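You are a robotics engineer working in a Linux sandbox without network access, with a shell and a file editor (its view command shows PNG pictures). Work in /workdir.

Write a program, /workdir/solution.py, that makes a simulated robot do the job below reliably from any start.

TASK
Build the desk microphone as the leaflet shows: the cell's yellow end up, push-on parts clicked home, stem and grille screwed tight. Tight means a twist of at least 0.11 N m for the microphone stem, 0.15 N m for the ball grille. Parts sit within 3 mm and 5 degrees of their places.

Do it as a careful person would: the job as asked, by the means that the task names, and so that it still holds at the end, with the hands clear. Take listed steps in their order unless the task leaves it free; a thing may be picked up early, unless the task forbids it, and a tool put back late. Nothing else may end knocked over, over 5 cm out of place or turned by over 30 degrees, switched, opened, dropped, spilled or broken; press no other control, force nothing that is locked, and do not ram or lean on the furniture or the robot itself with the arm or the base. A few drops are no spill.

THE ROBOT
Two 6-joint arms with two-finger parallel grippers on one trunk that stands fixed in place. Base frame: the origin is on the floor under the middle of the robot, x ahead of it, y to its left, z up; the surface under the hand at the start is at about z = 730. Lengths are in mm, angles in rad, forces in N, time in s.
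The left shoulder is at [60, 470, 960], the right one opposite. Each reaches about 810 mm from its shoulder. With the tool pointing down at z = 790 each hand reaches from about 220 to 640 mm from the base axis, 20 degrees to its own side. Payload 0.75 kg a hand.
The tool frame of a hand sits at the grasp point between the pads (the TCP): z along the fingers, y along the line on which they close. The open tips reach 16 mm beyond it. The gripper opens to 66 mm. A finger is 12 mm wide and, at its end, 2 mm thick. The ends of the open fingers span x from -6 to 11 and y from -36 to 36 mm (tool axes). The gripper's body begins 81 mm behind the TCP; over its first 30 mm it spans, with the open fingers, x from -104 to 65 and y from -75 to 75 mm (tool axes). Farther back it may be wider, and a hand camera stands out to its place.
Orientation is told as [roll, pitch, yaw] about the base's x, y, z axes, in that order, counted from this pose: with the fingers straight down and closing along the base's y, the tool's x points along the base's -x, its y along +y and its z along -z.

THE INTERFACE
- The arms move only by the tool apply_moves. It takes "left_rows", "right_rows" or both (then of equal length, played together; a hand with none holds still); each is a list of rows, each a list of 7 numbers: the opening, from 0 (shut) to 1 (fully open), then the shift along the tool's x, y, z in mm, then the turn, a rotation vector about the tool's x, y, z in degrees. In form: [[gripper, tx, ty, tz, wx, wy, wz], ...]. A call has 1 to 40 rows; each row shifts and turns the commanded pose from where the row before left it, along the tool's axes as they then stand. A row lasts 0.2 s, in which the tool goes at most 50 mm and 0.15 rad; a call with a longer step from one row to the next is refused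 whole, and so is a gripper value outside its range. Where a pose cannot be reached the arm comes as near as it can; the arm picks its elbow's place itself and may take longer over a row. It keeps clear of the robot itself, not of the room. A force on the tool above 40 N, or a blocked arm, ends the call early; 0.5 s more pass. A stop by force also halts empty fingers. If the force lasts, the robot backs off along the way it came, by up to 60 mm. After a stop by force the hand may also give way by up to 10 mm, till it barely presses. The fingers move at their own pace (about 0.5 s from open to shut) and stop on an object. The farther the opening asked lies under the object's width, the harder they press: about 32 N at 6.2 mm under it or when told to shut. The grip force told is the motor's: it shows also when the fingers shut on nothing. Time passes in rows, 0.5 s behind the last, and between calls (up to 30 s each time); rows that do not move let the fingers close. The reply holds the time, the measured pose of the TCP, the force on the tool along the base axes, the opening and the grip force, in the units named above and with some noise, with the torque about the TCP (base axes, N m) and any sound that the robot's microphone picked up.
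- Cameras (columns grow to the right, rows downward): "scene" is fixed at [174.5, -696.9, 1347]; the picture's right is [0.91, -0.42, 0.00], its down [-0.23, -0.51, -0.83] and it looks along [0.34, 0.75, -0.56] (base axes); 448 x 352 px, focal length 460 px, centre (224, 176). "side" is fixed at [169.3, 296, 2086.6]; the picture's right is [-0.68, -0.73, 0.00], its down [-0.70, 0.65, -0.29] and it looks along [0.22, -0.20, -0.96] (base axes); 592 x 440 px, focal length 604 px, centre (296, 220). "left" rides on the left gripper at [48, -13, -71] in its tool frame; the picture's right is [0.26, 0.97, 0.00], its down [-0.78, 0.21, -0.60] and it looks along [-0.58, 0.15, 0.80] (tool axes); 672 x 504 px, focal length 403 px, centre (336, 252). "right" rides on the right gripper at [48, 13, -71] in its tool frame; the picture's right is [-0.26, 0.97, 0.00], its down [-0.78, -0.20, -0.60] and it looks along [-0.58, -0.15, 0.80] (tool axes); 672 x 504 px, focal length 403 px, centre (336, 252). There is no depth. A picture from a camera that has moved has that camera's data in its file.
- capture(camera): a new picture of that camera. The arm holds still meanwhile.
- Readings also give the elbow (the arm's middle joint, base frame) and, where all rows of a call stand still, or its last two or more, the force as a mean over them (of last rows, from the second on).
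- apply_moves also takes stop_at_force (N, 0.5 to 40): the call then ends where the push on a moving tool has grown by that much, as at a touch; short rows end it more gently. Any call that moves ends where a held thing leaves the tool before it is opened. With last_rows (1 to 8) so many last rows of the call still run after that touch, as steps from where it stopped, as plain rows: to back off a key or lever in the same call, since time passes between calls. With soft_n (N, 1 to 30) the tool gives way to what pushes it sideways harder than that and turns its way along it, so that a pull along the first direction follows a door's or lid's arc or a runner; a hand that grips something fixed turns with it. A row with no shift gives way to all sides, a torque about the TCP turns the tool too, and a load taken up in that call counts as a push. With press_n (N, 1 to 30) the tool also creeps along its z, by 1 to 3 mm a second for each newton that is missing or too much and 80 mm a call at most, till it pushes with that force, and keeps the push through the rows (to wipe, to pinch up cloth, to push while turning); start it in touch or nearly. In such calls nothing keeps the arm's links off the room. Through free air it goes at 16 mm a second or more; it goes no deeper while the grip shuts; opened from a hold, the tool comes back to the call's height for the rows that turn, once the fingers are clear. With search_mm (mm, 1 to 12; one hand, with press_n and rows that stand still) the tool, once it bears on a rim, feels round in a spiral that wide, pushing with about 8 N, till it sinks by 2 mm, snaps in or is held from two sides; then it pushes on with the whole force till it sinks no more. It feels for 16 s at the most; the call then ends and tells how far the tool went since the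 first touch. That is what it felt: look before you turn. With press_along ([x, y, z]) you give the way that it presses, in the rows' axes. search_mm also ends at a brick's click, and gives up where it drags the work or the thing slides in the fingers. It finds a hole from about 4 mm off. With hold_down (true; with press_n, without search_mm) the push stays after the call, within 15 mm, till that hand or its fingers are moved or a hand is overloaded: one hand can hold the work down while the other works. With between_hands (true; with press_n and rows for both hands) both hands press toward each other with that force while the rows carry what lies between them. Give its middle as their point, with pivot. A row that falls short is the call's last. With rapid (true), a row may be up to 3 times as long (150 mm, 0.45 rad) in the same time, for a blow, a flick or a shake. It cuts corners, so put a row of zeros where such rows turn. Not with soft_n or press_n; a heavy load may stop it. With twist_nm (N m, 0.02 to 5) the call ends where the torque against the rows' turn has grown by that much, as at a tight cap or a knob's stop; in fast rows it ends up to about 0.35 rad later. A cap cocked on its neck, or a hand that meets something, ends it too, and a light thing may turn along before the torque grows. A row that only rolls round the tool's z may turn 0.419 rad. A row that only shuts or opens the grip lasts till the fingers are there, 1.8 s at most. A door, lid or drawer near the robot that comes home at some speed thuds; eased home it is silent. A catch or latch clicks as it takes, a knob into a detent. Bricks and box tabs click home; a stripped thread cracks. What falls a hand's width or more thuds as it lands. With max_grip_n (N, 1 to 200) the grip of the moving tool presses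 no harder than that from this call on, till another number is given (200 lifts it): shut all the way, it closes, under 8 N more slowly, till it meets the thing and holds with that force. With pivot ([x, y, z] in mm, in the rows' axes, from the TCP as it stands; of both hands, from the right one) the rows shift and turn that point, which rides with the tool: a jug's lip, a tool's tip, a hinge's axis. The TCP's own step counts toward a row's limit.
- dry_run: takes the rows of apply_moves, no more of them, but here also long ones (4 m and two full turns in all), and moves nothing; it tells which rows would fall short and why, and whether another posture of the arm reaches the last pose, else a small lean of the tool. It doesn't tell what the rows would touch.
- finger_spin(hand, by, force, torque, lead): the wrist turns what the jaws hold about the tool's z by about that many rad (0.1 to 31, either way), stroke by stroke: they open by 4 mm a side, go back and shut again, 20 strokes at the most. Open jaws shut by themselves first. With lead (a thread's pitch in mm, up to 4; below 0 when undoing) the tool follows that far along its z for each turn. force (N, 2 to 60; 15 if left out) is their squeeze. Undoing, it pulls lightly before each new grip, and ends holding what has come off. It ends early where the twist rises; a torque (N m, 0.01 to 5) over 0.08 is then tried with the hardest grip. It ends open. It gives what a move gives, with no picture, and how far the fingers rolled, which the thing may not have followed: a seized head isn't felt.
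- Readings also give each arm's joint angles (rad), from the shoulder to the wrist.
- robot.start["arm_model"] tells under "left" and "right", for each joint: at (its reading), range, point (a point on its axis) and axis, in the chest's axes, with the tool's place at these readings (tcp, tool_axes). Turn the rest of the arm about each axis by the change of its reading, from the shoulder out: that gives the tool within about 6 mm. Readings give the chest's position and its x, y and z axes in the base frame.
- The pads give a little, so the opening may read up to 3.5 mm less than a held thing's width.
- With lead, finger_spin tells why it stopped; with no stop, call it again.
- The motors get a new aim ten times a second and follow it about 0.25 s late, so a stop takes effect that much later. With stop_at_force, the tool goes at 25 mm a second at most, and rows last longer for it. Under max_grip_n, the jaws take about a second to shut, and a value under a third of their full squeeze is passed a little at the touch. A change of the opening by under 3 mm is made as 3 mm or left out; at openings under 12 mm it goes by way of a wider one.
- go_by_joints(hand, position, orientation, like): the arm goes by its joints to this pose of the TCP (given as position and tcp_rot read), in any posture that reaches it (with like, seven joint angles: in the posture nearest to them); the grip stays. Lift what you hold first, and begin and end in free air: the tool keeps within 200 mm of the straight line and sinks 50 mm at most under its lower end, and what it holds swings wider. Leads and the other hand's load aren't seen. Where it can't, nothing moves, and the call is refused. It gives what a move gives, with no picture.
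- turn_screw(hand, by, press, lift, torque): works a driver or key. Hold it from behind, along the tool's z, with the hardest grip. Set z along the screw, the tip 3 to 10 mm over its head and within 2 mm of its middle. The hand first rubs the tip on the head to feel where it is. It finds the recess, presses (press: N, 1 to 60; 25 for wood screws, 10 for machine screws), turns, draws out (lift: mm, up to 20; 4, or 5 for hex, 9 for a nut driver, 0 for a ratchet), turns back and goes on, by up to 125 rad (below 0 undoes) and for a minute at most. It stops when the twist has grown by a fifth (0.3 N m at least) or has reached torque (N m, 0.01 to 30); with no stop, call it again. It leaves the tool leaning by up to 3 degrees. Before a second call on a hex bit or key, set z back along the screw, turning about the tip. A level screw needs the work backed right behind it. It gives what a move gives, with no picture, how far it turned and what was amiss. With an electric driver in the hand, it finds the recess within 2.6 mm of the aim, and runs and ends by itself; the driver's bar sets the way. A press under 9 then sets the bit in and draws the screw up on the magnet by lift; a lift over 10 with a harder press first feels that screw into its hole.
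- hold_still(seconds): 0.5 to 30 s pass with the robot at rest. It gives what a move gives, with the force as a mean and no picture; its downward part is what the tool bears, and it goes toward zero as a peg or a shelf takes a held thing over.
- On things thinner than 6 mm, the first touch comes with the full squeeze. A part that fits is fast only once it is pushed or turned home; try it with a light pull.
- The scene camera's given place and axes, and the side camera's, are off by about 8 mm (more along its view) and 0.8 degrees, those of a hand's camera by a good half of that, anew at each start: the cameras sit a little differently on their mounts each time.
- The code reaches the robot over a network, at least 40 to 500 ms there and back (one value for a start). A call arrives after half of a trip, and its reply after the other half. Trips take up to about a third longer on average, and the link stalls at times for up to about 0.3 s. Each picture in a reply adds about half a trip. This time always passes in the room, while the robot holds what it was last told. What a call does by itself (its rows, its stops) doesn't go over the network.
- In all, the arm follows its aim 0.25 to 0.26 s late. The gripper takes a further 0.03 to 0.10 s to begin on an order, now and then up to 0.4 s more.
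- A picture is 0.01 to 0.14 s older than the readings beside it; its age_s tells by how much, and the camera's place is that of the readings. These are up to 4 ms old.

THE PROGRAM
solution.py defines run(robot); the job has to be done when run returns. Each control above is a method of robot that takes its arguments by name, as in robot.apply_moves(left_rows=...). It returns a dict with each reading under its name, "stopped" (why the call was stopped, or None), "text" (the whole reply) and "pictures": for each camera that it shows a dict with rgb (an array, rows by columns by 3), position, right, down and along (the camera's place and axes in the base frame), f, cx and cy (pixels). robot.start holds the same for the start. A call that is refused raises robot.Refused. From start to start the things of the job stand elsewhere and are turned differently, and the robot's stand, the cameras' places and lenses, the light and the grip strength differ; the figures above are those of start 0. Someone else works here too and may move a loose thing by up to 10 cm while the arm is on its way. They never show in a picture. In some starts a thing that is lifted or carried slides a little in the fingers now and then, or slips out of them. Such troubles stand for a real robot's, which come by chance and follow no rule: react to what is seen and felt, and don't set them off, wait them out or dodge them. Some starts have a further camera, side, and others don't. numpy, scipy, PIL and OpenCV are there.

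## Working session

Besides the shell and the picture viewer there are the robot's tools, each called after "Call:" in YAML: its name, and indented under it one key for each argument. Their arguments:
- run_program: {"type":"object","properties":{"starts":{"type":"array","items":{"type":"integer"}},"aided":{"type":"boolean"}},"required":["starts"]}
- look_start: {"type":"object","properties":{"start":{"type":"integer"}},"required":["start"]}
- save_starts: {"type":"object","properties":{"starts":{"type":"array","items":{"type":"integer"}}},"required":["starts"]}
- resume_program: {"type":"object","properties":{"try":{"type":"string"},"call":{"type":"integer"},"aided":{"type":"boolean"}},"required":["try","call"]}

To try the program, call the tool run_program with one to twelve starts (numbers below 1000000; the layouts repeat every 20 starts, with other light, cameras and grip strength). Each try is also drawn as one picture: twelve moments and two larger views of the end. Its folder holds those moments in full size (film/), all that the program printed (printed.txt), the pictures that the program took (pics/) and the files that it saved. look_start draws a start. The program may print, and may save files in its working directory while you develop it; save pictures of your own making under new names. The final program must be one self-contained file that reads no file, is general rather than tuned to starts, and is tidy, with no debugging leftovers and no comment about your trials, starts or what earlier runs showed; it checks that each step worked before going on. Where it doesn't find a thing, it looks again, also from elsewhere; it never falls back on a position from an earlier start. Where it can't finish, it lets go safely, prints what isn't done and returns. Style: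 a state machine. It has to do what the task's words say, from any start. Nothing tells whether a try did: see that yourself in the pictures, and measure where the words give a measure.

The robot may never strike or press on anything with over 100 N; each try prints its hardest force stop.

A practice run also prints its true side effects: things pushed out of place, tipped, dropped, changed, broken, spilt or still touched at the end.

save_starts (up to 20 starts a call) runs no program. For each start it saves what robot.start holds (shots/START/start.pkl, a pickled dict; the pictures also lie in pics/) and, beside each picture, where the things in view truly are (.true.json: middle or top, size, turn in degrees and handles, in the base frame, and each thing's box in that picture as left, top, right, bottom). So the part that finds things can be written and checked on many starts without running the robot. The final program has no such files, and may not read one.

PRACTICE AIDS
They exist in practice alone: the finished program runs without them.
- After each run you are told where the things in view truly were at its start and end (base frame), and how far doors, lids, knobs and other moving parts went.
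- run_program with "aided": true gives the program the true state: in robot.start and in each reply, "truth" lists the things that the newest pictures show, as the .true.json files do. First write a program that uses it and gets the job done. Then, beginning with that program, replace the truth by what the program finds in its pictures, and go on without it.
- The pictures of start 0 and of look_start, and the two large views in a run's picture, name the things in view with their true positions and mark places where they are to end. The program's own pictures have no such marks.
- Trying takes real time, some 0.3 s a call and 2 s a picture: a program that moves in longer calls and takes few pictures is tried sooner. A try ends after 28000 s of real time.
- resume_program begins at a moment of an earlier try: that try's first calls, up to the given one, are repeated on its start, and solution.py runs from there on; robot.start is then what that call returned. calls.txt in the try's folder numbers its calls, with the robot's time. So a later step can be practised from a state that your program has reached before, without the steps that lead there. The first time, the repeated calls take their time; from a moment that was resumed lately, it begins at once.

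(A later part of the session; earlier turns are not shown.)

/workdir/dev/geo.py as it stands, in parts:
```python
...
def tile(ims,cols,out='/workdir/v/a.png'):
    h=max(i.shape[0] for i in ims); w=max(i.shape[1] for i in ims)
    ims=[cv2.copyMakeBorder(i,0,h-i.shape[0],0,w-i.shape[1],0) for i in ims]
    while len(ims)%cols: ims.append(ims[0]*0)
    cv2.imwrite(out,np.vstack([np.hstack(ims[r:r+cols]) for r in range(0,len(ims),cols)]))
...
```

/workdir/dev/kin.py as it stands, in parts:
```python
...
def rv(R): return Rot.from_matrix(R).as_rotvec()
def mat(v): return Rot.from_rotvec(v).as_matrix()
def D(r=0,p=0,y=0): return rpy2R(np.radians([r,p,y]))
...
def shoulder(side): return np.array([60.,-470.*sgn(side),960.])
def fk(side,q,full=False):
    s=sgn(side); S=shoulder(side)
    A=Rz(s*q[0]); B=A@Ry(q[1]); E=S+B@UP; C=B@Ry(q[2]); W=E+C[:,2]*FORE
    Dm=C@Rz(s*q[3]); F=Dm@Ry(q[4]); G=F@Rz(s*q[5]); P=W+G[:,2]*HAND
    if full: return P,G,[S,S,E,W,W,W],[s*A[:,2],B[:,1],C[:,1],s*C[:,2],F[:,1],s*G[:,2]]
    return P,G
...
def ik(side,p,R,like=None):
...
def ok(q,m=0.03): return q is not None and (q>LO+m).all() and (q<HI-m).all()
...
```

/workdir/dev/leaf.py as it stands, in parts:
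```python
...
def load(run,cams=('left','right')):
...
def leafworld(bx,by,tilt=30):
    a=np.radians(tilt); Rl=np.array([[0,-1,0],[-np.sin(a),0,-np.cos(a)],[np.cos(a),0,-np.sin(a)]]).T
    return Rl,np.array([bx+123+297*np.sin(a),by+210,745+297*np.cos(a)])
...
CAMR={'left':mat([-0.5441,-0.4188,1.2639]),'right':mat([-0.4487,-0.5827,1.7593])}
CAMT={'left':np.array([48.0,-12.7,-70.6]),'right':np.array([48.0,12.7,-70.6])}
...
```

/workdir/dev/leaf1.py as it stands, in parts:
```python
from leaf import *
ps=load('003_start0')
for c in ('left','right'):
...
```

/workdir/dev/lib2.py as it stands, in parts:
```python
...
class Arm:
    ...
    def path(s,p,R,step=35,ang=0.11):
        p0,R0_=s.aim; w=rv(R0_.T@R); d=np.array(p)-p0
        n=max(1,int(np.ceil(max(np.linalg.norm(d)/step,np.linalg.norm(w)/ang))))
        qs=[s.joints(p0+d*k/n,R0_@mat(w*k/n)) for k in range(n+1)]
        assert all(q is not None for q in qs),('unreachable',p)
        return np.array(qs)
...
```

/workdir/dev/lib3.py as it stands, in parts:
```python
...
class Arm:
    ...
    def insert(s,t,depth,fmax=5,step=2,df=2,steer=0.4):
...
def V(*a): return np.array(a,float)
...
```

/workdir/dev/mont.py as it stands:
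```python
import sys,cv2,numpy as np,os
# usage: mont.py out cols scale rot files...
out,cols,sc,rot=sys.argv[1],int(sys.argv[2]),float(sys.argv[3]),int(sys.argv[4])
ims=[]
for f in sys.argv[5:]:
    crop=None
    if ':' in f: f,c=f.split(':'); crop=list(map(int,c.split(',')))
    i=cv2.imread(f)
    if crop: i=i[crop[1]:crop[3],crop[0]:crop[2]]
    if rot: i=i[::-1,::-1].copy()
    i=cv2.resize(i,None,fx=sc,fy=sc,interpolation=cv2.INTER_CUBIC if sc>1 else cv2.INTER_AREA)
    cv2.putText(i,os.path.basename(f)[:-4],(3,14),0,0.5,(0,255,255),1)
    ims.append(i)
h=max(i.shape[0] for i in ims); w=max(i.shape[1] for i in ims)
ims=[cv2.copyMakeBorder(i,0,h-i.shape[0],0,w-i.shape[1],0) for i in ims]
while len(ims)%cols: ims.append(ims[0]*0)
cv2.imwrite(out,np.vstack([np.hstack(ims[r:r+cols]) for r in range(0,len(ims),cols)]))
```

```bash
cd /workdir; ls shots/1/pics; python dev/mont.py v/a.png 4 0.62 1 $(for s in 1 2 3 4 6 7 8 9 12 13 15 19; do ls shots/$s/pics/*_left.png | head -1; done); python - <<'E'
import pickle
for s in range(20):
    o=pickle.load(open(f'/workdir/shots/{s}/start.pkl','rb')); print(s,o['left_position'],o['right_position'],list(o['pictures']),round(o['pictures']['left']['f'],1),round(o['pictures']['right']['f'],1),o['chest position'])
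E
```

```text
000_left.json
000_left.png
000_left.true.json
000_right.json
000_right.png
000_right.true.json
000_scene.json
000_scene.png
000_scene.true.json
000_side.json
000_side.png
000_side.true.json
0 [378.0, 176.2, 999.0] [328.0, -128.3, 1002.0] ['scene', 'right', 'left', 'side'] 402.8 402.8 [0.1, 0.1, 960.1]
1 [266.0, 116.1, 1070.2] [331.0, -122.0, 1023.2] ['scene', 'right', 'left', 'side'] 402.8 402.8 [0.0, 0.1, 960.0]
2 [375.1, 184.4, 997.0] [315.9, -159.1, 1038.3] ['scene', 'right', 'left', 'side'] 402.8 402.8 [0.1, -0.1, 960.0]
3 [323.7, 142.6, 1007.1] [375.0, -182.5, 999.0] ['scene', 'right', 'left', 'side'] 402.8 402.8 [0.0, 0.2, 959.9]
4 [279.3, 77.3, 1053.7] [378.8, -174.6, 979.0] ['scene', 'right', 'left', 'side'] 402.8 402.8 [-0.0, -0.0, 960.0]
5 [328.3, 132.5, 1015.7] [276.0, -83.8, 1060.9] ['scene', 'right', 'left', 'side'] 402.8 402.8 [-0.1, 0.0, 960.0]
6 [396.9, 253.4, 977.5] [278.5, -74.7, 1049.6] ['scene', 'right', 'left', 'side'] 402.8 402.8 [0.1, -0.1, 960.2]
7 [336.1, 296.4, 1023.2] [286.6, -23.7, 1047.2] ['scene', 'right', 'left', 'side'] 402.8 402.8 [-0.1, 0.0, 960.2]
8 [365.7, 202.0, 1000.6] [276.2, -84.4, 1072.6] ['scene', 'right', 'left', 'side'] 402.8 402.8 [-0.0, -0.0, 959.9]
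9 [286.7, 41.6, 1054.9] [411.5, -302.0, 1017.6] ['scene', 'right', 'left', 'side'] 402.8 402.8 [-0.1, -0.0, 960.0]
10 [360.1, 287.7, 1051.6] [344.0, -72.0, 982.1] ['scene', 'right', 'left', 'side'] 402.8 402.8 [0.0, 0.1, 960.1]
11 [266.8, 112.3, 1079.2] [320.8, -148.3, 1051.2] ['scene', 'right', 'left', 'side'] 402.8 402.8 [-0.0, -0.1, 960.0]
12 [337.9, 102.6, 987.8] [322.3, -143.6, 994.2] ['scene', 'right', 'left', 'side'] 402.8 402.8 [-0.1, -0.1, 960.0]
13 [320.0, 150.6, 1023.1] [331.2, -120.6, 981.6] ['scene', 'right', 'left', 'side'] 402.8 402.8 [0.0, 0.0, 960.1]
14 [337.2, 106.1, 1033.7] [341.1, -242.1, 1058.8] ['scene', 'right', 'left', 'side'] 402.8 402.8 [-0.1, -0.1, 960.0]
15 [346.6, 234.2, 1081.9] [346.8, -56.8, 984.6] ['scene', 'right', 'left', 'side'] 402.8 402.8 [0.0, 0.1, 960.2]
16 [349.6, 229.9, 990.8] [388.7, -149.5, 977.6] ['scene', 'right', 'left', 'side'] 402.8 402.8 [0.0, -0.1, 960.1]
17 [320.8, 150.2, 1012.7] [317.0, -156.3, 1073.1] ['scene', 'right', 'left', 'side'] 402.8 402.8 [-0.0, -0.0, 960.0]
18 [304.2, 181.2, 1066.1] [274.3, -88.5, 1076.5] ['scene', 'right', 'left', 'side'] 402.8 402.8 [-0.1, -0.0, 960.1]
19 [354.5, 220.9, 1033.3] [335.6, -106.8, 999.4] ['scene', 'right', 'left', 'side'] 402.8 402.8 [0.0, -0.0, 960.0]
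```

View /workdir/v/a.png

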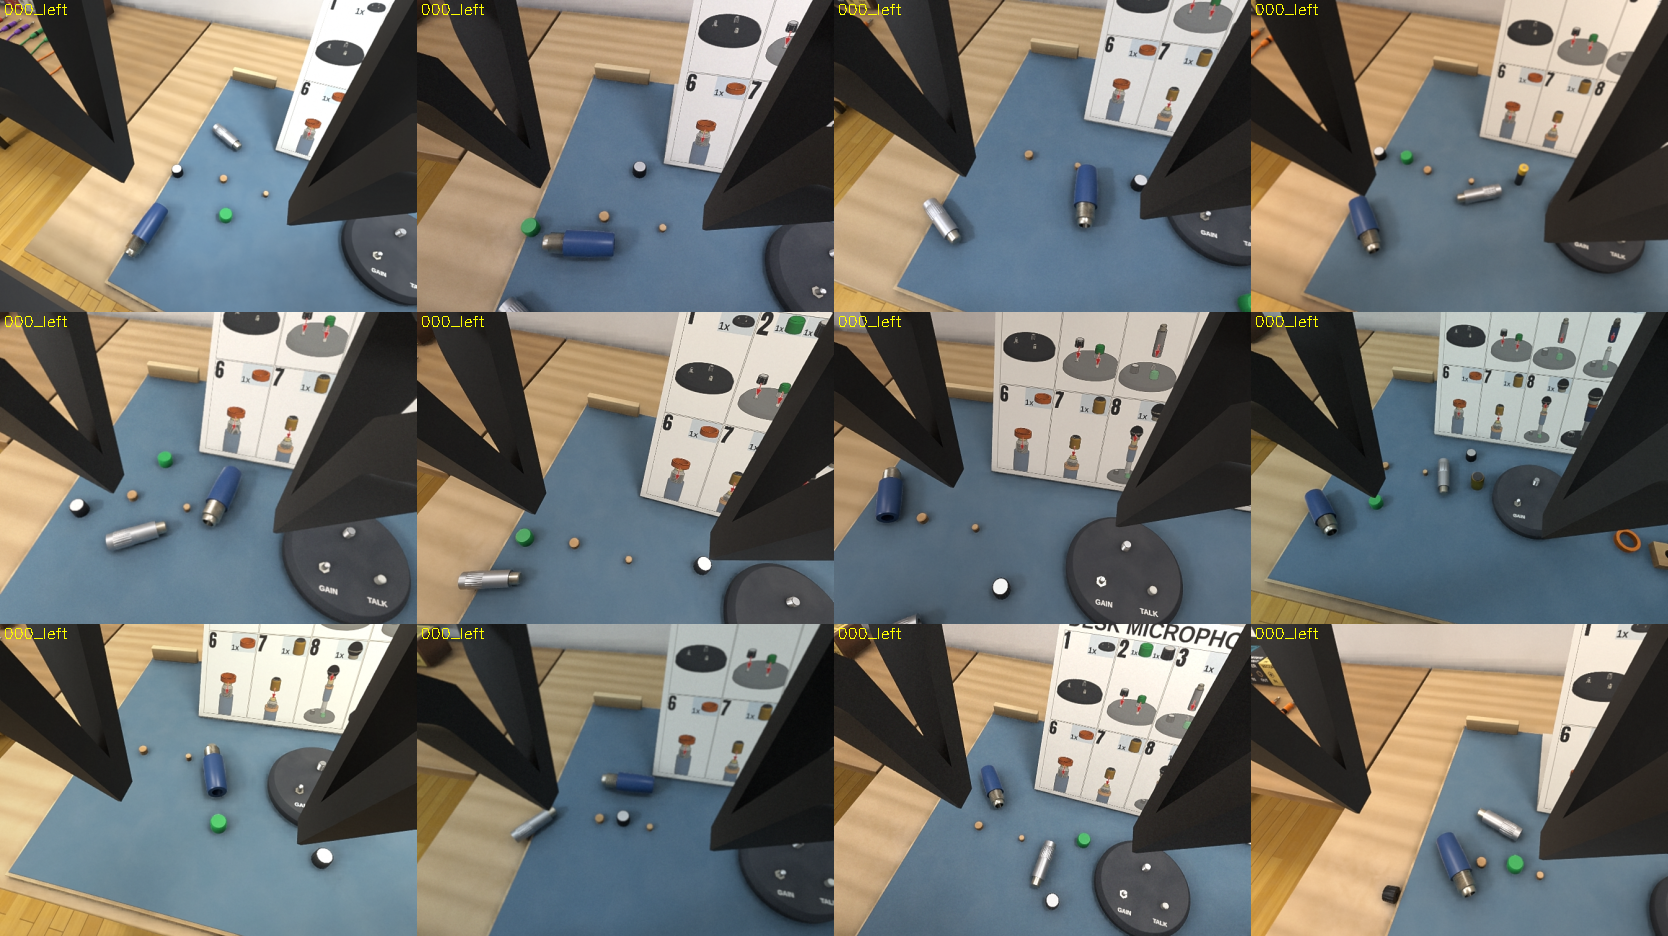

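```bash
cd /workdir; python - <<'E'
import sys; sys.path.insert(0,'dev')
from geo import *
ps=load('003_start0'); ims=[]
for c in ('left','right'):
    for p in [p for p in ps if p['cam']==c][-5:]:
        w=p['o'][c+'_width']
        if w>60 or w<40:
            im=(255*(p['bgr']/255.)**0.5).astype(np.uint8)
            for x in range(0,672,100):
                for y in range(0,504,100): cv2.drawMarker(im,(x,y),(0,0,255),cv2.MARKER_CROSS,7)
            cv2.putText(im,f'{c} {w}',(5,20),0,0.6,(0,255,255),2); ims.append(im)
tile([ims[i] for i in (0,2,3,4,6,7)],3)
E
```

```text
(no output)
```

View /workdir/v/a.png

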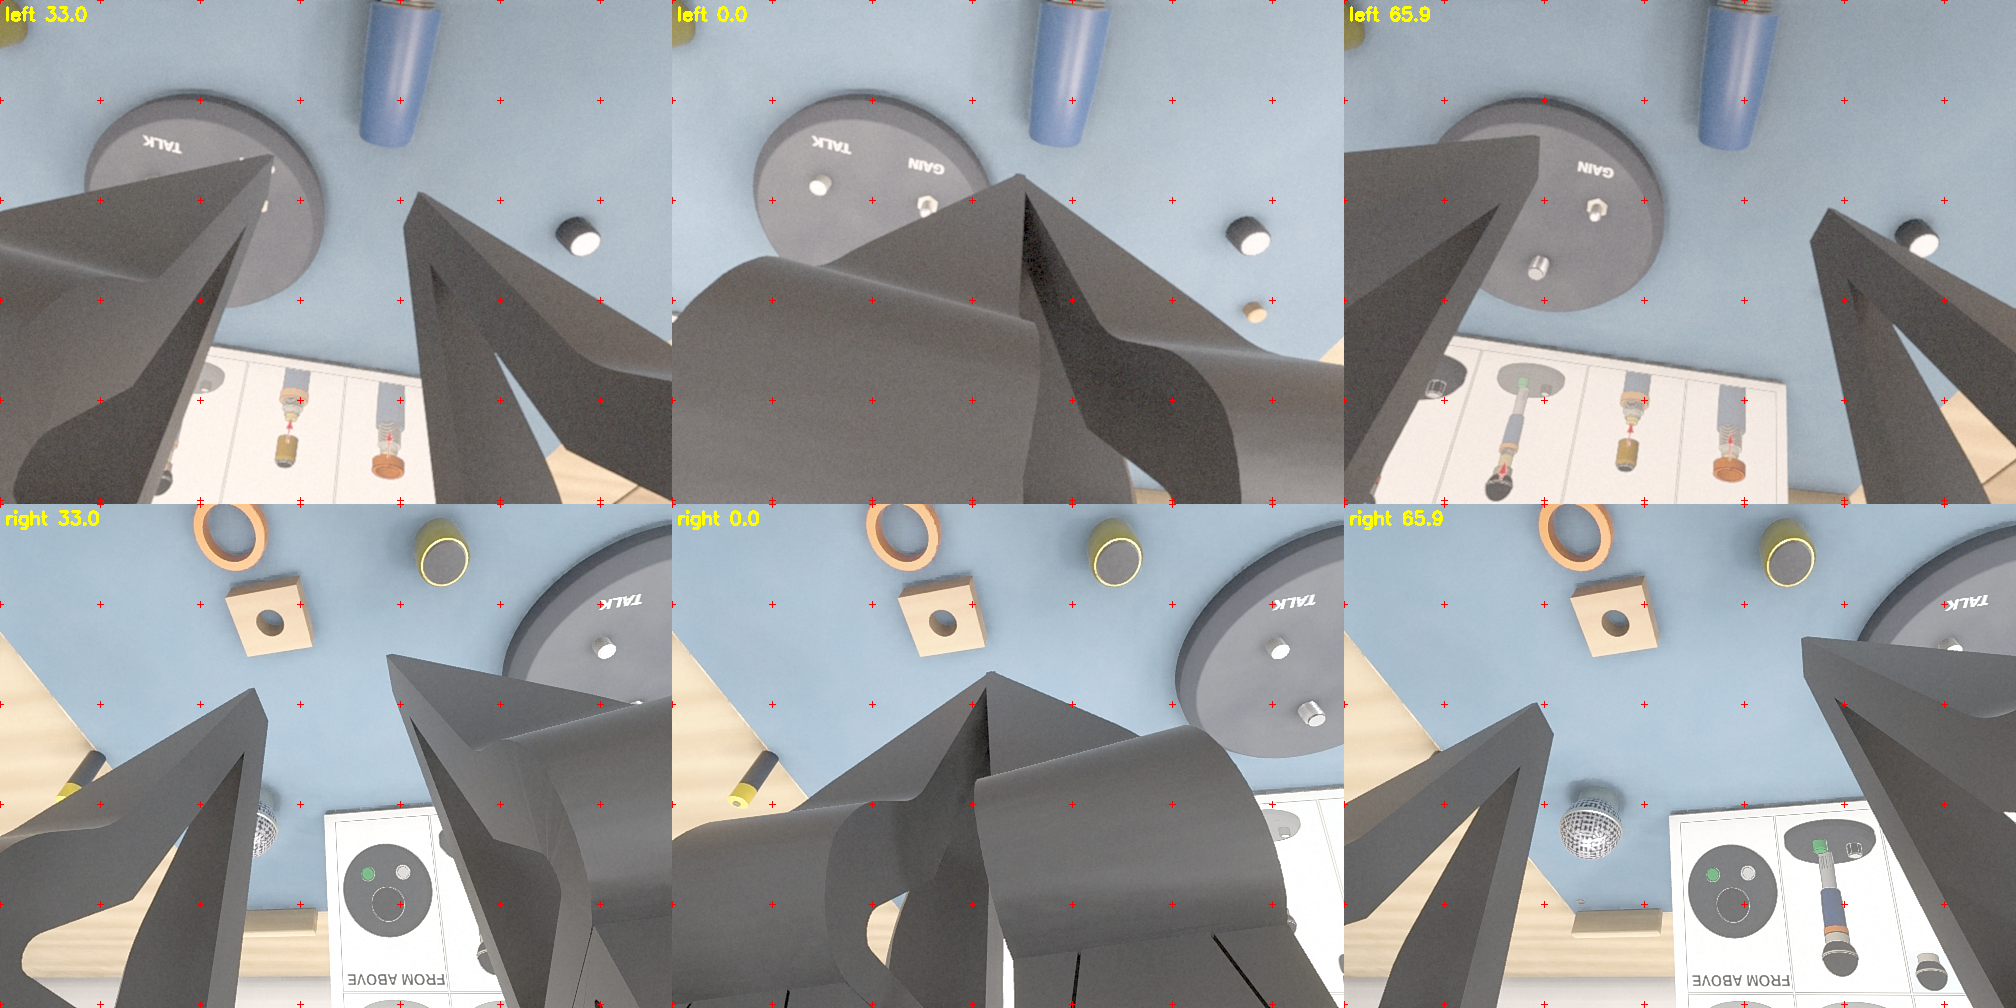

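```bash
cd /workdir; cat > dev/design.py <<'E'
from leaf import *
rng=np.random.default_rng(0); side='left'
def true(q,x):
    P,R=fk(side,q+x[:6]); S=shoulder(side); T=mat(np.r_[x[15:17],0]); return S+T@(P-S)+x[12:15]*100,T@R
def cam(q,x): P,R=true(q,x); return P+R@(CAMT[side]+x[6:9]*100),R@mat(x[9:12])@CAMR[side]
def mask(w):
    m=np.zeros((504,672),np.uint8)
    for sy in (1,-1):
        P=np.array([[x0+dx*t,sy*(w/2+y0+dy*t),15.75-t] for t in (0,70) for x0,dx in ((8.06,.206),(-1.75,-.349)) for y0,dy in ((0,.096),(2.07,.429))])
        Y=(P-CAMT[side])@CAMR[side]; cv2.fillConvexPoly(m,cv2.convexHull((Y[:,:2]/Y[:,2:]*402.8+[335.5,251.5]).astype(np.int32)),1)
    return cv2.dilate(m,np.ones((35,35),np.uint8))
FM=mask(66)
g=np.array([[u,v,0] for u in range(30,400,30) for v in range(20,290,30)],float)
LAY=[(423,0),(523,0),(373,100),(423,-100)]
def info(q,b):
    Rl,pl=leafworld(*b); W=pl+g@Rl.T; c0=W.mean(0)
    def f(z):
        P,R=cam(q,z[:17]); Y=(c0+(W-c0)@mat(z[17:20]).T*(1+z[23])+z[20:23]*100-P)@R@mat(z[24:27]); return Y[:,:2]/Y[:,2:]*402.8+[335.5,251.5],Y[:,2]
    u,d=f(np.zeros(27)); v=(d>50)&(u[:,0]>20)&(u[:,0]<650)&(u[:,1]>20)&(u[:,1]<484)
    v[v]&=FM[u[v,1].astype(int),u[v,0].astype(int)]==0
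    P,R=cam(q,np.zeros(17)); view=(W-P)/np.linalg.norm(W-P,axis=1)[:,None]; v&=view@Rl[:,2]>0.55
    if v.sum()<22: return np.zeros((24,24)),v.sum()
    J=np.array([((f(np.eye(27)[i]*1e-5)[0]-u)[v]/1e-5).ravel() for i in range(27)]).T/0.5
    H=J.T@J; H[24:,24:]+=np.eye(3)/0.0005**2
    return H[:24,:24]-H[:24,24:]@np.linalg.solve(H[24:,24:],H[24:,:24]),v.sum()
prior=np.diag(1/np.r_[[.06]*6,[.003,.003,.005],[.006,.006,.002],[.05]*3,[.007]*2,[.003]*3,[1]*3,1]**2)
work=[(V,D(0,l,np.degrees(np.arctan2(V[1]-470,V[0]-60))+y)) for V in map(np.array,[(320,0,920),(320,0,790),(450,300,760),(300,200,760)]) for l,y in ((0,0),(0,80),(-25,0))]
def outs(z):
    o=[]
    for p,R in work:
        q=ik(side,p,R); q2=ik(side,p+[0,0,60],R); Rw=mat(z[17:20])
        P,G=true(q,z); P2,G2=true(q2,z)
        o+=list(rv(Rw.T@G@R.T)[:2]*57.3)+list(Rw.T@(P-P2))+list(Rw.T@(P-true(ik(side,np.array([330,0,790.]),work[0][1]),z)[0])*0.15)
    return np.array(o)
G=np.array([(outs(np.eye(24)[i]*1e-5)-outs(np.zeros(24)))/1e-5 for i in range(24)]).T
C=[]
while len(C)<500:
    p=np.array([rng.uniform(26,40),rng.uniform(3,36),rng.uniform(87,106)]).round()*10
    e=np.array([rng.uniform(-40,40),rng.uniform(-50,10),rng.uniform(-75,35)]); e=(e/5).round()*5
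    R=D(*e); q=ik(side,p,R)
    if not ok(q,0.25) or q[2]<0.7 or q[4]<0.35 or abs(q[3])>1.5: continue
    body=p+np.array([[x,y,z] for x in(-104,65) for y in (-75,75) for z in (-81,-200)])@R.T
    if body[:,2].min()<880 or (body[:,0]-(body[:,2]-746)*0.577).max()>445 or body[:,1].min()<-90: continue
    I=[info(q,b) for b in LAY]
    if min(n for _,n in I)<22: continue
    C.append((p,e,q,[h for h,_ in I],[n for _,n in I]))
def cost(Hs): return sum(np.trace(G@np.linalg.solve(H,G.T)) for H in Hs)/len(Hs)/len(G)
sel=[]; N=12
tot=lambda s:[prior+sum(C[i][3][k] for i in s) for k in range(4)]
for n in range(N):
    sel.append(min((i for i in range(len(C)) if i not in sel),key=lambda i:cost(tot(sel+[i])))); print(n+1,np.sqrt(cost(tot(sel))).round(3))
for rep in range(2):
    for k in range(N):
        o=sel[:k]+sel[k+1:]; sel[k]=min((i for i in range(len(C)) if i not in o),key=lambda i:cost(tot(o+[i])))
print(np.sqrt(cost(tot(sel))))
order=[min(sel,key=lambda i:-C[i][0][2])]
while len(order)<N: order.append(min((i for i in sel if i not in order),key=lambda i:np.abs(C[i][2]-C[order[-1]][2]).max()))
for i in order: print(tuple(int(v) for v in np.r_[C[i][0],C[i][1]]),C[i][2].round(2),[int(n) for n in C[i][4]])
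H=tot(sel)[1]; print(np.sqrt(np.diag(np.linalg.inv(H))).round(4)); print(np.sqrt(np.diag(G@np.linalg.solve(H,G.T))).reshape(-1,8).round(2))
E
cd dev; time python design.py
```

```text
1 1.848
2 0.245
3 0.093
4 0.061
5 0.049
6 0.041
7 0.038
8 0.035
9 0.033
10 0.031
11 0.03
12 0.029
0.028112085556767034
(380, 320, 1060, -25, -50, -15) [ 0.16 -0.46  2.29  0.9   0.68 -0.85] [68, 102, 60, 50]
(280, 270, 880, -25, -30, -20) [ 0.5  -0.22  2.66  1.25  0.38 -1.09] [98, 108, 93, 74]
(350, 110, 1000, 0, -50, -70) [ 0.74 -0.02  2.05  0.91  0.47 -1.18] [44, 33, 24, 72]
(400, 80, 880, -5, -35, -55) [ 0.78  0.37  1.83  0.5   0.4  -0.62] [49, 34, 34, 55]
(320, 340, 1040, -35, -40, -15) [-0.04 -0.53  2.38  0.94  1.06 -0.93] [115, 116, 111, 91]
(400, 60, 1040, -35, 5, -25) [0.66 0.56 0.95 0.61 1.57 0.27] [50, 32, 31, 80]
(360, 220, 960, 40, 0, -75) [ 1.01  0.04  2.04 -0.81  1.01  0.14] [87, 83, 94, 82]
(390, 340, 940, 35, -20, -70) [ 0.52 -0.23  2.41 -0.72  0.4  -0.  ] [76, 114, 77, 48]
(270, 180, 980, 15, -50, -55) [ 1.18 -0.32  2.45 -1.18  0.46  1.29] [102, 96, 88, 110]
(270, 220, 870, 20, -30, -45) [ 1.18 -0.01  2.45 -1.03  0.62  1.33] [113, 117, 90, 96]
(400, 50, 1040, -10, -50, 20) [ 1.17  0.43  1.28 -0.89  1.27  1.65] [47, 62, 59, 26]
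(310, 170, 950, -40, -35, 30) [ 1.13 -0.11  2.37 -1.36  0.53  2.54] [68, 77, 80, 34]
[0.0031 0.001  0.0007 0.0002 0.0003 0.002  0.0018 0.002  0.0023 0.0004 0.0004 0.0019 0.0499 0.0499 0.0499 0.0028 0.0028 0.0028 0.0028 0.003  0.0521 0.054  0.0549 0.0007]
[[0.02 0.04 0.04 0.03 0.   0.01 0.01 0.  ]
 [0.02 0.04 0.04 0.03 0.   0.01 0.01 0.  ]
 [0.03 0.06 0.04 0.03 0.01 0.01 0.01 0.01]
 [0.02 0.04 0.04 0.03 0.01 0.   0.   0.  ]
 [0.02 0.04 0.04 0.03 0.01 0.   0.   0.  ]
 [0.03 0.06 0.04 0.03 0.02 0.   0.01 0.  ]
 [0.03 0.04 0.04 0.03 0.02 0.03 0.01 0.02]
 [0.03 0.04 0.04 0.03 0.02 0.03 0.01 0.02]
 [0.05 0.04 0.04 0.03 0.03 0.03 0.01 0.02]
 [0.02 0.04 0.04 0.03 0.03 0.02 0.01 0.01]
 [0.02 0.04 0.04 0.03 0.03 0.02 0.01 0.01]
 [0.04 0.05 0.07 0.08 0.05 0.03 0.02 0.01]]
real	0m12.230s
user	0m12.348s
sys	0m0.060s
```

```bash
cd /workdir/dev; cat > design2.py <<'E'
exec(open('design.py').read().split('g=np.array')[0])
FM=cv2.dilate(FM,np.ones((15,15),np.uint8))
xs,ys=np.meshgrid(np.arange(210,660,15),np.arange(-30,560,15)); W=np.c_[xs.ravel(),ys.ravel(),np.full(xs.size,750)]
C=[]
while len(C)<3000:
    p=np.array([rng.uniform(22,46),rng.uniform(0,52),rng.uniform(96,106)]).round()*10
    e=np.array([0,rng.uniform(0,30),rng.uniform(-80,50)]); e=(e/10).round()*10
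    R=D(*e); q=ik(side,p,R)
    if not ok(q,0.2) or q[2]<0.7: continue
    body=p+np.array([[x,y,z] for x in(-104,65) for y in (-75,75) for z in (-81,-200)])@R.T
    if (body[:,0]-(np.minimum(body[:,2],1010)-746)*0.577).max()>445 or body[:,1].min()<-110: continue
    P,Rc=cam(q,np.zeros(17)); Y=(W-P)@Rc; u=Y[:,:2]/Y[:,2:]*402.8+[335.5,251.5]
    v=(Y[:,2]>50)&(u[:,0]>30)&(u[:,0]<642)&(u[:,1]>30)&(u[:,1]<474); v[v]&=FM[u[v,1].astype(int),u[v,0].astype(int)]==0
    d=np.linalg.norm(Y,axis=1); v&=(d<520)&((P[2]-750)/d>0.68); C.append((p,e,v))
def sc(s): n=sum(C[i][2].astype(int) for i in s); return np.array([0,1,1.3,1.35,1.35,1.35,1.35])[n].mean()
for N in (4,5):
  sel=[]
  for n in range(N): sel.append(max(range(len(C)),key=lambda i:sc(sel+[i])))
  for rep in range(3):
    for k in range(N): o=sel[:k]+sel[k+1:]; sel[k]=max(range(len(C)),key=lambda i:sc(o+[i]))
  print([tuple(int(v) for v in np.r_[C[i][0],C[i][1]]) for i in sel]); n=sum(C[i][2].astype(int) for i in sel).reshape(xs.shape)
  print('\n'.join(''.join(map(str,r)) for r in n.T[::-2,::-1]))
E
python design2.py
```

```text
[(250, 310, 1060, 0, 30, -70), (320, 390, 1040, 0, 20, -10), (380, 280, 1060, 0, 20, -80), (310, 60, 1030, 0, 20, 0)]
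0000012222222222111000000001111111111111
1111222222222222111111221111222221111111
1111122222222221111222221122222222211111
1111112222222222112222222222222222221111
1111122222222222211233233333222222222211
0122222122222222222233333333322222222221
1122222112222222222323333333332222222221
1122222211222222233222333333333222222221
1112222211222223332222233333333322222211
1112222221122333322222223333333333222211
1112222222223333222222222333333333322211
2222222222333443222222111222233333332211
1122222222233344444333333332222222222111
1112222222223334444433333322222222222211
1111122222222232333332222222222222222110
[(320, 180, 1050, 0, 20, -20), (320, 390, 1040, 0, 20, -10), (350, 230, 1060, 0, 20, -80), (310, 60, 1030, 0, 20, 0), (300, 500, 1030, 0, 20, -20)]
0111122211112222222000011112211111111111
2222222223333332333222332222222222221111
2222222333333333443333332222222333332221
2222222233333333345443322222233333333322
2222222223333333344333222233333333333333
1222222222333333343332233333333333333322
1122222222233333223323333333333333333222
1122332222223332223222333333333333322221
1112333332222222222222233333333333222211
1113333333331122222222223333333322222211
1112333333222223222222222333333222222211
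2222333332333332222222222333332222222211
2222333332233333344444444332221122222222
2222333333323333334444333322222222222222
2222222222222232222233322222222222222111
```

```bash
mkdir -p /workdir/src; cd /workdir; cat > src/a_base.py <<'E'
"""Builds the desk microphone with two soft-jointed arms and their hand cameras.

The program is a state machine (class Job).  It calibrates both arms on the
leaflet, finds the parts, draws the base to where a hand can stand upright
over it, and fits the parts in the leaflet's order.  Every state checks its
result by sight, sound or touch before the next one begins.

Lengths are in mm, angles in rad unless named degrees, forces in N.
"""
import itertools
from collections import namedtuple

import cv2
import numpy as np
from scipy.optimize import least_squares
from scipy.spatial.transform import Rotation


# ---------------------------------------------------------------- geometry

EX, EY, UP = np.eye(3)
DOWNWARD = np.diag([-1.0, 1.0, -1.0])       # tool axes with the fingers down
BOARD_Z, TABLE_Z = 740.0, 730.0

Pose = namedtuple("Pose", "p R")


class Trouble(Exception):
    """A step did not work; the state machine decides what follows."""


def vec(*values):
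    return np.array(values, float)


def norm(v):
    return np.linalg.norm(v, axis=-1)


def unit(v):
    return v / np.maximum(norm(v), 1e-9)[..., None]


def turn(rotvec):
    return cv2.Rodrigues(np.array(rotvec, float))[0]


def rotvec(R):
    return Rotation.from_matrix(R).as_rotvec()


def rot_y(a):
    c, s = np.cos(a), np.sin(a)
    return np.array([[c, 0, s], [0, 1, 0], [-s, 0, c]])


def rot_z(a):
    c, s = np.cos(a), np.sin(a)
    return np.array([[c, -s, 0], [s, c, 0], [0, 0, 1]])


def tool_axes(roll=0.0, pitch=0.0, yaw=0.0):
    """Tool axes for roll, pitch and yaw in degrees from 'fingers down'."""
    roll, pitch, yaw = np.radians([roll, pitch, yaw])
    return rot_z(yaw) @ rot_y(pitch) @ turn(EX * roll) @ DOWNWARD


def bearing(v):
    return np.arctan2(v[1], v[0])


def wrap(a):
    return (a + np.pi) % (2 * np.pi) - np.pi


def at_height(p, z):
    return vec(p[0], p[1], z)


# -------------------------------------------------------------- kinematics

UPPER_ARM, FOREARM, WRIST_TO_TCP = vec(59.55, 0, 300), 300.0, 199.7
JOINT_LOW = vec(-3.05, -1.81, 0.2, -3.05, -1.83, -3.05)
JOINT_HIGH = vec(3.05, 1.22, 3.1, 3.05, 2.19, 3.05)
JOINT_STIFFNESS = vec(43, 265, 227, 10.4, 37, 10.4)            # N m / rad
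FINGER_END, FULL_OPENING = 15.75, 66.0
CAMERA_TURN = {"left": (-0.5441, -0.4188, 1.2639), "right": (-0.4487, -0.5827, 1.7593)}


def within_limits(q, margin):
    return q is not None and bool(((q > JOINT_LOW + margin) & (q < JOINT_HIGH - margin)).all())


class Chain:
    """One arm's kinematics, with the errors of its joints and mounts.

    errors: mount turn (3), mount shift (3), offsets of joints 2 to 6 (5),
    camera shift (3) and camera turn (3).  All zero gives the arm as it is read.
    """

    def __init__(self, side, errors=np.zeros(17)):
        self.side, self.errors = side, errors
        self.sign = 1 if side == "right" else -1
        self.mount = turn(errors[0:3])
        self.shoulder = vec(60, -470 * self.sign, 960) + errors[3:6]
        self.offsets = np.r_[0, errors[6:11]]
        self.camera = Pose(vec(48, 12.7 * self.sign, -70.6) + errors[11:14],
                           turn(errors[14:17]) @ turn(CAMERA_TURN[side]))

    def links(self, q):
        """The TCP's pose, and a point on and the direction of each joint axis."""
        q, s = q + self.offsets, self.sign
        upper = self.mount @ rot_z(s * q[0]) @ rot_y(q[1])
        fore = upper @ rot_y(q[2])
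        hand = fore @ rot_z(s * q[3]) @ rot_y(q[4])
        elbow = self.shoulder + upper @ UPPER_ARM
        wrist = elbow + fore[:, 2] * FOREARM
        points = np.array([self.shoulder, self.shoulder, elbow, wrist, wrist, wrist])
        axes = np.array([s * self.mount[:, 2], upper[:, 1], upper[:, 1],
                         s * fore[:, 2], hand[:, 1], s * hand[:, 2]])
        return Pose(wrist + hand[:, 2] * WRIST_TO_TCP, hand @ rot_z(s * q[5])), points, axes

    def tool(self, q):
        return self.links(q)[0]

    def eye(self, q):
        p, R = self.tool(q)
        return Pose(p + R @ self.camera.p, R @ self.camera.R)

    def jacobian(self, q, tip):
        """How a point fixed in the tool shifts (3 rows) and turns (3 rows) with the joints."""
        (p, R), points, axes = self.links(q)
        return np.vstack([np.cross(axes, p + R @ tip - points).T, axes.T])

    def joints(self, p, R, like=None):
        """Joint angles for a TCP pose, with the wrist nearest to `like`; None if out of reach."""
        w = self.mount.T @ (p - R[:, 2] * WRIST_TO_TCP - self.shoulder)
        upper, crook = norm(UPPER_ARM), np.arctan2(UPPER_ARM[0], UPPER_ARM[2])
        cosine = (w @ w - upper ** 2 - FOREARM ** 2) / (2 * upper * FOREARM)
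        if abs(cosine) > 1:
            return None
        bend = np.arccos(cosine)
        lift = np.arctan2(norm(w[:2]), w[2]) - np.arctan2(FOREARM * np.sin(bend), upper + FOREARM * cosine)
        M = (self.mount @ rot_z(bearing(w)) @ rot_y(lift + bend)).T @ R
        q = vec(self.sign * bearing(w), lift - crook, bend + crook, self.sign * bearing(M[:, 2]),
                np.arccos(np.clip(M[2, 2], -1, 1)), self.sign * np.arctan2(M[2, 1], -M[2, 0]))
        flipped = np.r_[q[:3], wrap(q[3] + np.pi), -q[4], wrap(q[5] + np.pi)]
        like = np.zeros(6) if like is None else like
        q = min(q, flipped, key=lambda a: np.abs(a - like)[3:] @ vec(3, 1, 1))
        return q - self.offsets
E
cat > src/b_arm.py <<'E'


# ------------------------------------------------------------------ motion

class Link:
    """The robot, with its newest readings and what it has heard."""

    def __init__(self, robot):
        self.robot, self.readings, self.heard = robot, robot.start, ""

    def call(self, control, **arguments):
        try:
            reply = getattr(self.robot, control)(**arguments)
        except self.robot.Refused as refusal:
            raise Trouble(f"{control} was refused: {refusal}")
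        if "left_position" in reply:
            self.readings = reply
        self.heard += str(reply.get("heard") or "")
        return reply


class Arm:
    """One arm, steered in joint space against the sag and friction of its joints.

    `tip` is the point, fixed in the tool, that the moves place; `aim` holds the
    joint angles last commanded and `goal` the pose that they were meant to give.
    """

    def __init__(self, link, side):
        self.link, self.side = link, side
        self.read = self.chain = Chain(side)
        self.tip, self.trim = np.zeros(3), np.zeros(6)
        self.opening = min(self.width, FULL_OPENING)
        self.aim, self.goal, self.aim_known = self.q, self.pose, False

    def reading(self, name):
        return np.array(self.link.readings[f"{self.side}_{name}"], float)

    @property
    def width(self):
        return float(self.reading("width"))

    @property
    def q(self):
        """The joint readings, sharpened by the finer reading of the TCP's pose."""
        q = np.delete(self.reading("joint angles"), 2)
        p, R = self.read.tool(q)
        axes = tool_axes(*np.degrees(self.reading("tcp_rot")))
        weight = 1 / np.repeat([50, 0.6], 3)
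        A = np.vstack([self.read.jacobian(q, np.zeros(3)) * weight[:, None] * 1e3, np.eye(6) * 1e3])
        b = np.r_[np.r_[self.reading("position") - p, rotvec(axes @ R.T)] * weight * 1e3, np.zeros(6)]
        return q + np.linalg.lstsq(A, b, rcond=None)[0]

    @property
    def pose(self):
        """Where the tip truly is, and the tool's true axes."""
        p, R = self.chain.tool(self.q)
        return Pose(p + R @ self.tip, R)

    def joints(self, p, R, like=None):
        return self.chain.joints(p - R @ self.tip, R, like)

    def send(self, path, **options):
        """Commands a list of joint vectors; True if the call ran to its end."""
        if not all(within_limits(q, 0) for q in path):
            raise Trouble(f"the {self.side} arm cannot reach that far")
        poses = [self.read.tool(q) for q in [self.aim, *path]]
        rows = [[self.opening / FULL_OPENING, *(a.R.T @ (b.p - a.p)), *np.degrees(rotvec(a.R.T @ b.R))]
                for a, b in zip(poses, poses[1:])]
        rows = np.array(rows).tolist()
        for i in range(0, len(rows), 40):
            reply = self.link.call("apply_moves", **{self.side + "_rows": rows[i:i + 40]}, **options)
            if reply["stopped"]:
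                self.aim, self.goal, self.aim_known = self.q, self.pose, False
                self.trim = np.zeros(6)
                return False
        self.aim = path[-1]
        return True

    def compensate(self, q, motion):
        """The command that brings the joints to q when they arrive with this motion."""
        tool, (shoulder, _, elbow, wrist, *_), axes = self.read.links(q)
        hand = wrist + tool.R[:, 2] * 75
        masses = ((0.8, shoulder + 0.65 * (elbow - shoulder)), (1.1, (elbow + wrist) / 2), (1.1, hand))
        loads = [9.81e-3 * axes[1] @ np.cross(UP, sum(m * (c - pivot) for m, c in borne))
                 for pivot, borne in ((shoulder, masses), (elbow, masses[1:]))]
        sag = vec(0, 2.1 * loads[0], 2.3 * loads[1], 0, 0, 0)
        friction = vec(5, 4 + loads[0], 6.5, 2.5, 2, 4.3)
        return q + 1e-3 * (friction * np.clip(motion / 0.003, -1, 1) - sag) + self.trim

    def synchronise(self):
        """Makes the robot's commanded pose equal to `aim` again, as it is not after a stop."""
        q = self.compensate(self.q, 0)
        p, R = self.read.tool(q)
        try:
            reply = self.link.call("go_by_joints", hand=self.side, position=p.tolist(),
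                                   orientation=Rotation.from_matrix(R @ DOWNWARD).as_euler("xyz").tolist(),
                                   like=np.insert(q, 2, 0).tolist())
        except Trouble:
            return
        self.aim, self.aim_known = q, not reply["stopped"]

    def sweep(self, waypoints):
        """Goes through joint vectors on straight lines in joint space."""
        self.trim = np.zeros(6)
        before = [self.q, *waypoints][-2]
        stops = [self.compensate(q, 0) for q in waypoints[:-1]]
        stops.append(self.compensate(waypoints[-1], (waypoints[-1] - before) / 5))
        path = []
        for a, b in zip([self.aim, *stops], stops):
            poses = [self.read.tool(q) for q in np.linspace(a, b, 13)]
            rows = max(max(norm(u.p - v.p) / 35, norm(rotvec(u.R.T @ v.R)) / 0.12)
                       for u, v in zip(poses, poses[1:])) * 12
            path += list(np.linspace(a, b, int(rows) + 2)[1:])
        p, R = self.chain.tool(waypoints[-1])
        self.goal = Pose(p + R @ self.tip, R)
        if not self.send(path):
            raise Trouble(f"the {self.side} arm was stopped on its way")

    def set_opening(self, opening):
        self.opening = float(np.clip(opening, 0, FULL_OPENING))
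        self.send([self.aim])

    def look(self):
        picture = self.link.call("capture", camera=self.side)["pictures"][self.side]
        R = np.array([picture[k] for k in ("right", "down", "along")]).T @ self.read.camera.R.T
        q = self.read.joints(picture["position"] - R @ self.read.camera.p, R, self.q)
        if q is None or np.abs(q - self.q).max() > 0.02:
            q = self.q
        return View(picture, self.chain, q, self.width)
E
cat > dev/wrap.py <<'E'


import pickle, time
np.set_printoptions(suppress=True,linewidth=220,precision=2)
TR={}
def things(o):
    t=o['truth']; t=t['things'] if isinstance(t,dict) else t
    return {a['name'].split()[-1]:a for a in t}
class Log:
    def __init__(s,robot):
        s.r=robot; s.log=[]; s.start=robot.start; s.Refused=robot.Refused; s.add('start',{},robot.start)
    def add(s,n,k,o):
        d={a:b for a,b in o.items() if a!='pictures'}
        d['pictures']={c:{**{a:b for a,b in p.items() if a!='rgb'},'png':cv2.imencode('.png',p['rgb'][:,:,::-1])[1]} for c,p in o.get('pictures',{}).items() if c in ('left','right')}
        s.log.append(dict(name=n,args=k,out=d))
        if o.get('truth'): TR.update(things(o))
    def __getattr__(s,n):
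        f=getattr(s.r,n)
        def g(**k):
            o=f(**k); s.add(n,k,o)
            return o
        return g
    def save(s): pickle.dump(s.log,open('log.pkl','wb'))
E
cat > dev/x_20.py <<'E'
class View:
    def __init__(s,*a): pass
CAL=[(380,320,1060,-25,-50,-15),(280,270,880,-25,-30,-20),(400,80,880,-5,-35,-55),(400,60,1040,-35,5,-25),(360,220,960,40,0,-75),(270,220,870,20,-30,-45),(270,180,980,15,-50,-55),(400,50,1040,-10,-50,20)]
SUR=[(310,60,1030,0,20,0),(350,230,1060,0,20,-80),(320,180,1050,0,20,-20),(320,390,1040,0,20,-10),(300,500,1030,0,20,-20)]
def run(robot):
    r=Log(robot)
    try:
        link=Link(r); arms=[Arm(link,s) for s in ('left','right')]
        def go(A,v):
            m=-A.chain.sign; A.sweep([A.joints(vec(v[0],m*v[1],v[2]),tool_axes(m*v[3],v[4],m*v[5]))])
        for A in arms: A.synchronise(); go(A,(250,420,1020,0,0,-15))
        for A in arms:
            for v in CAL+SUR:
                go(A,v); A.look(); e=(A.q-A.joints(*A.goal))*1e3
                if abs(e).max()>9: print(A.side,v,e.round())
            go(A,(250,420,1020,0,0,-15))
    finally: r.save()
E
cat src/a_base.py src/b_arm.py dev/wrap.py dev/x_20.py > solution.py
```

```text
(no output)
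```

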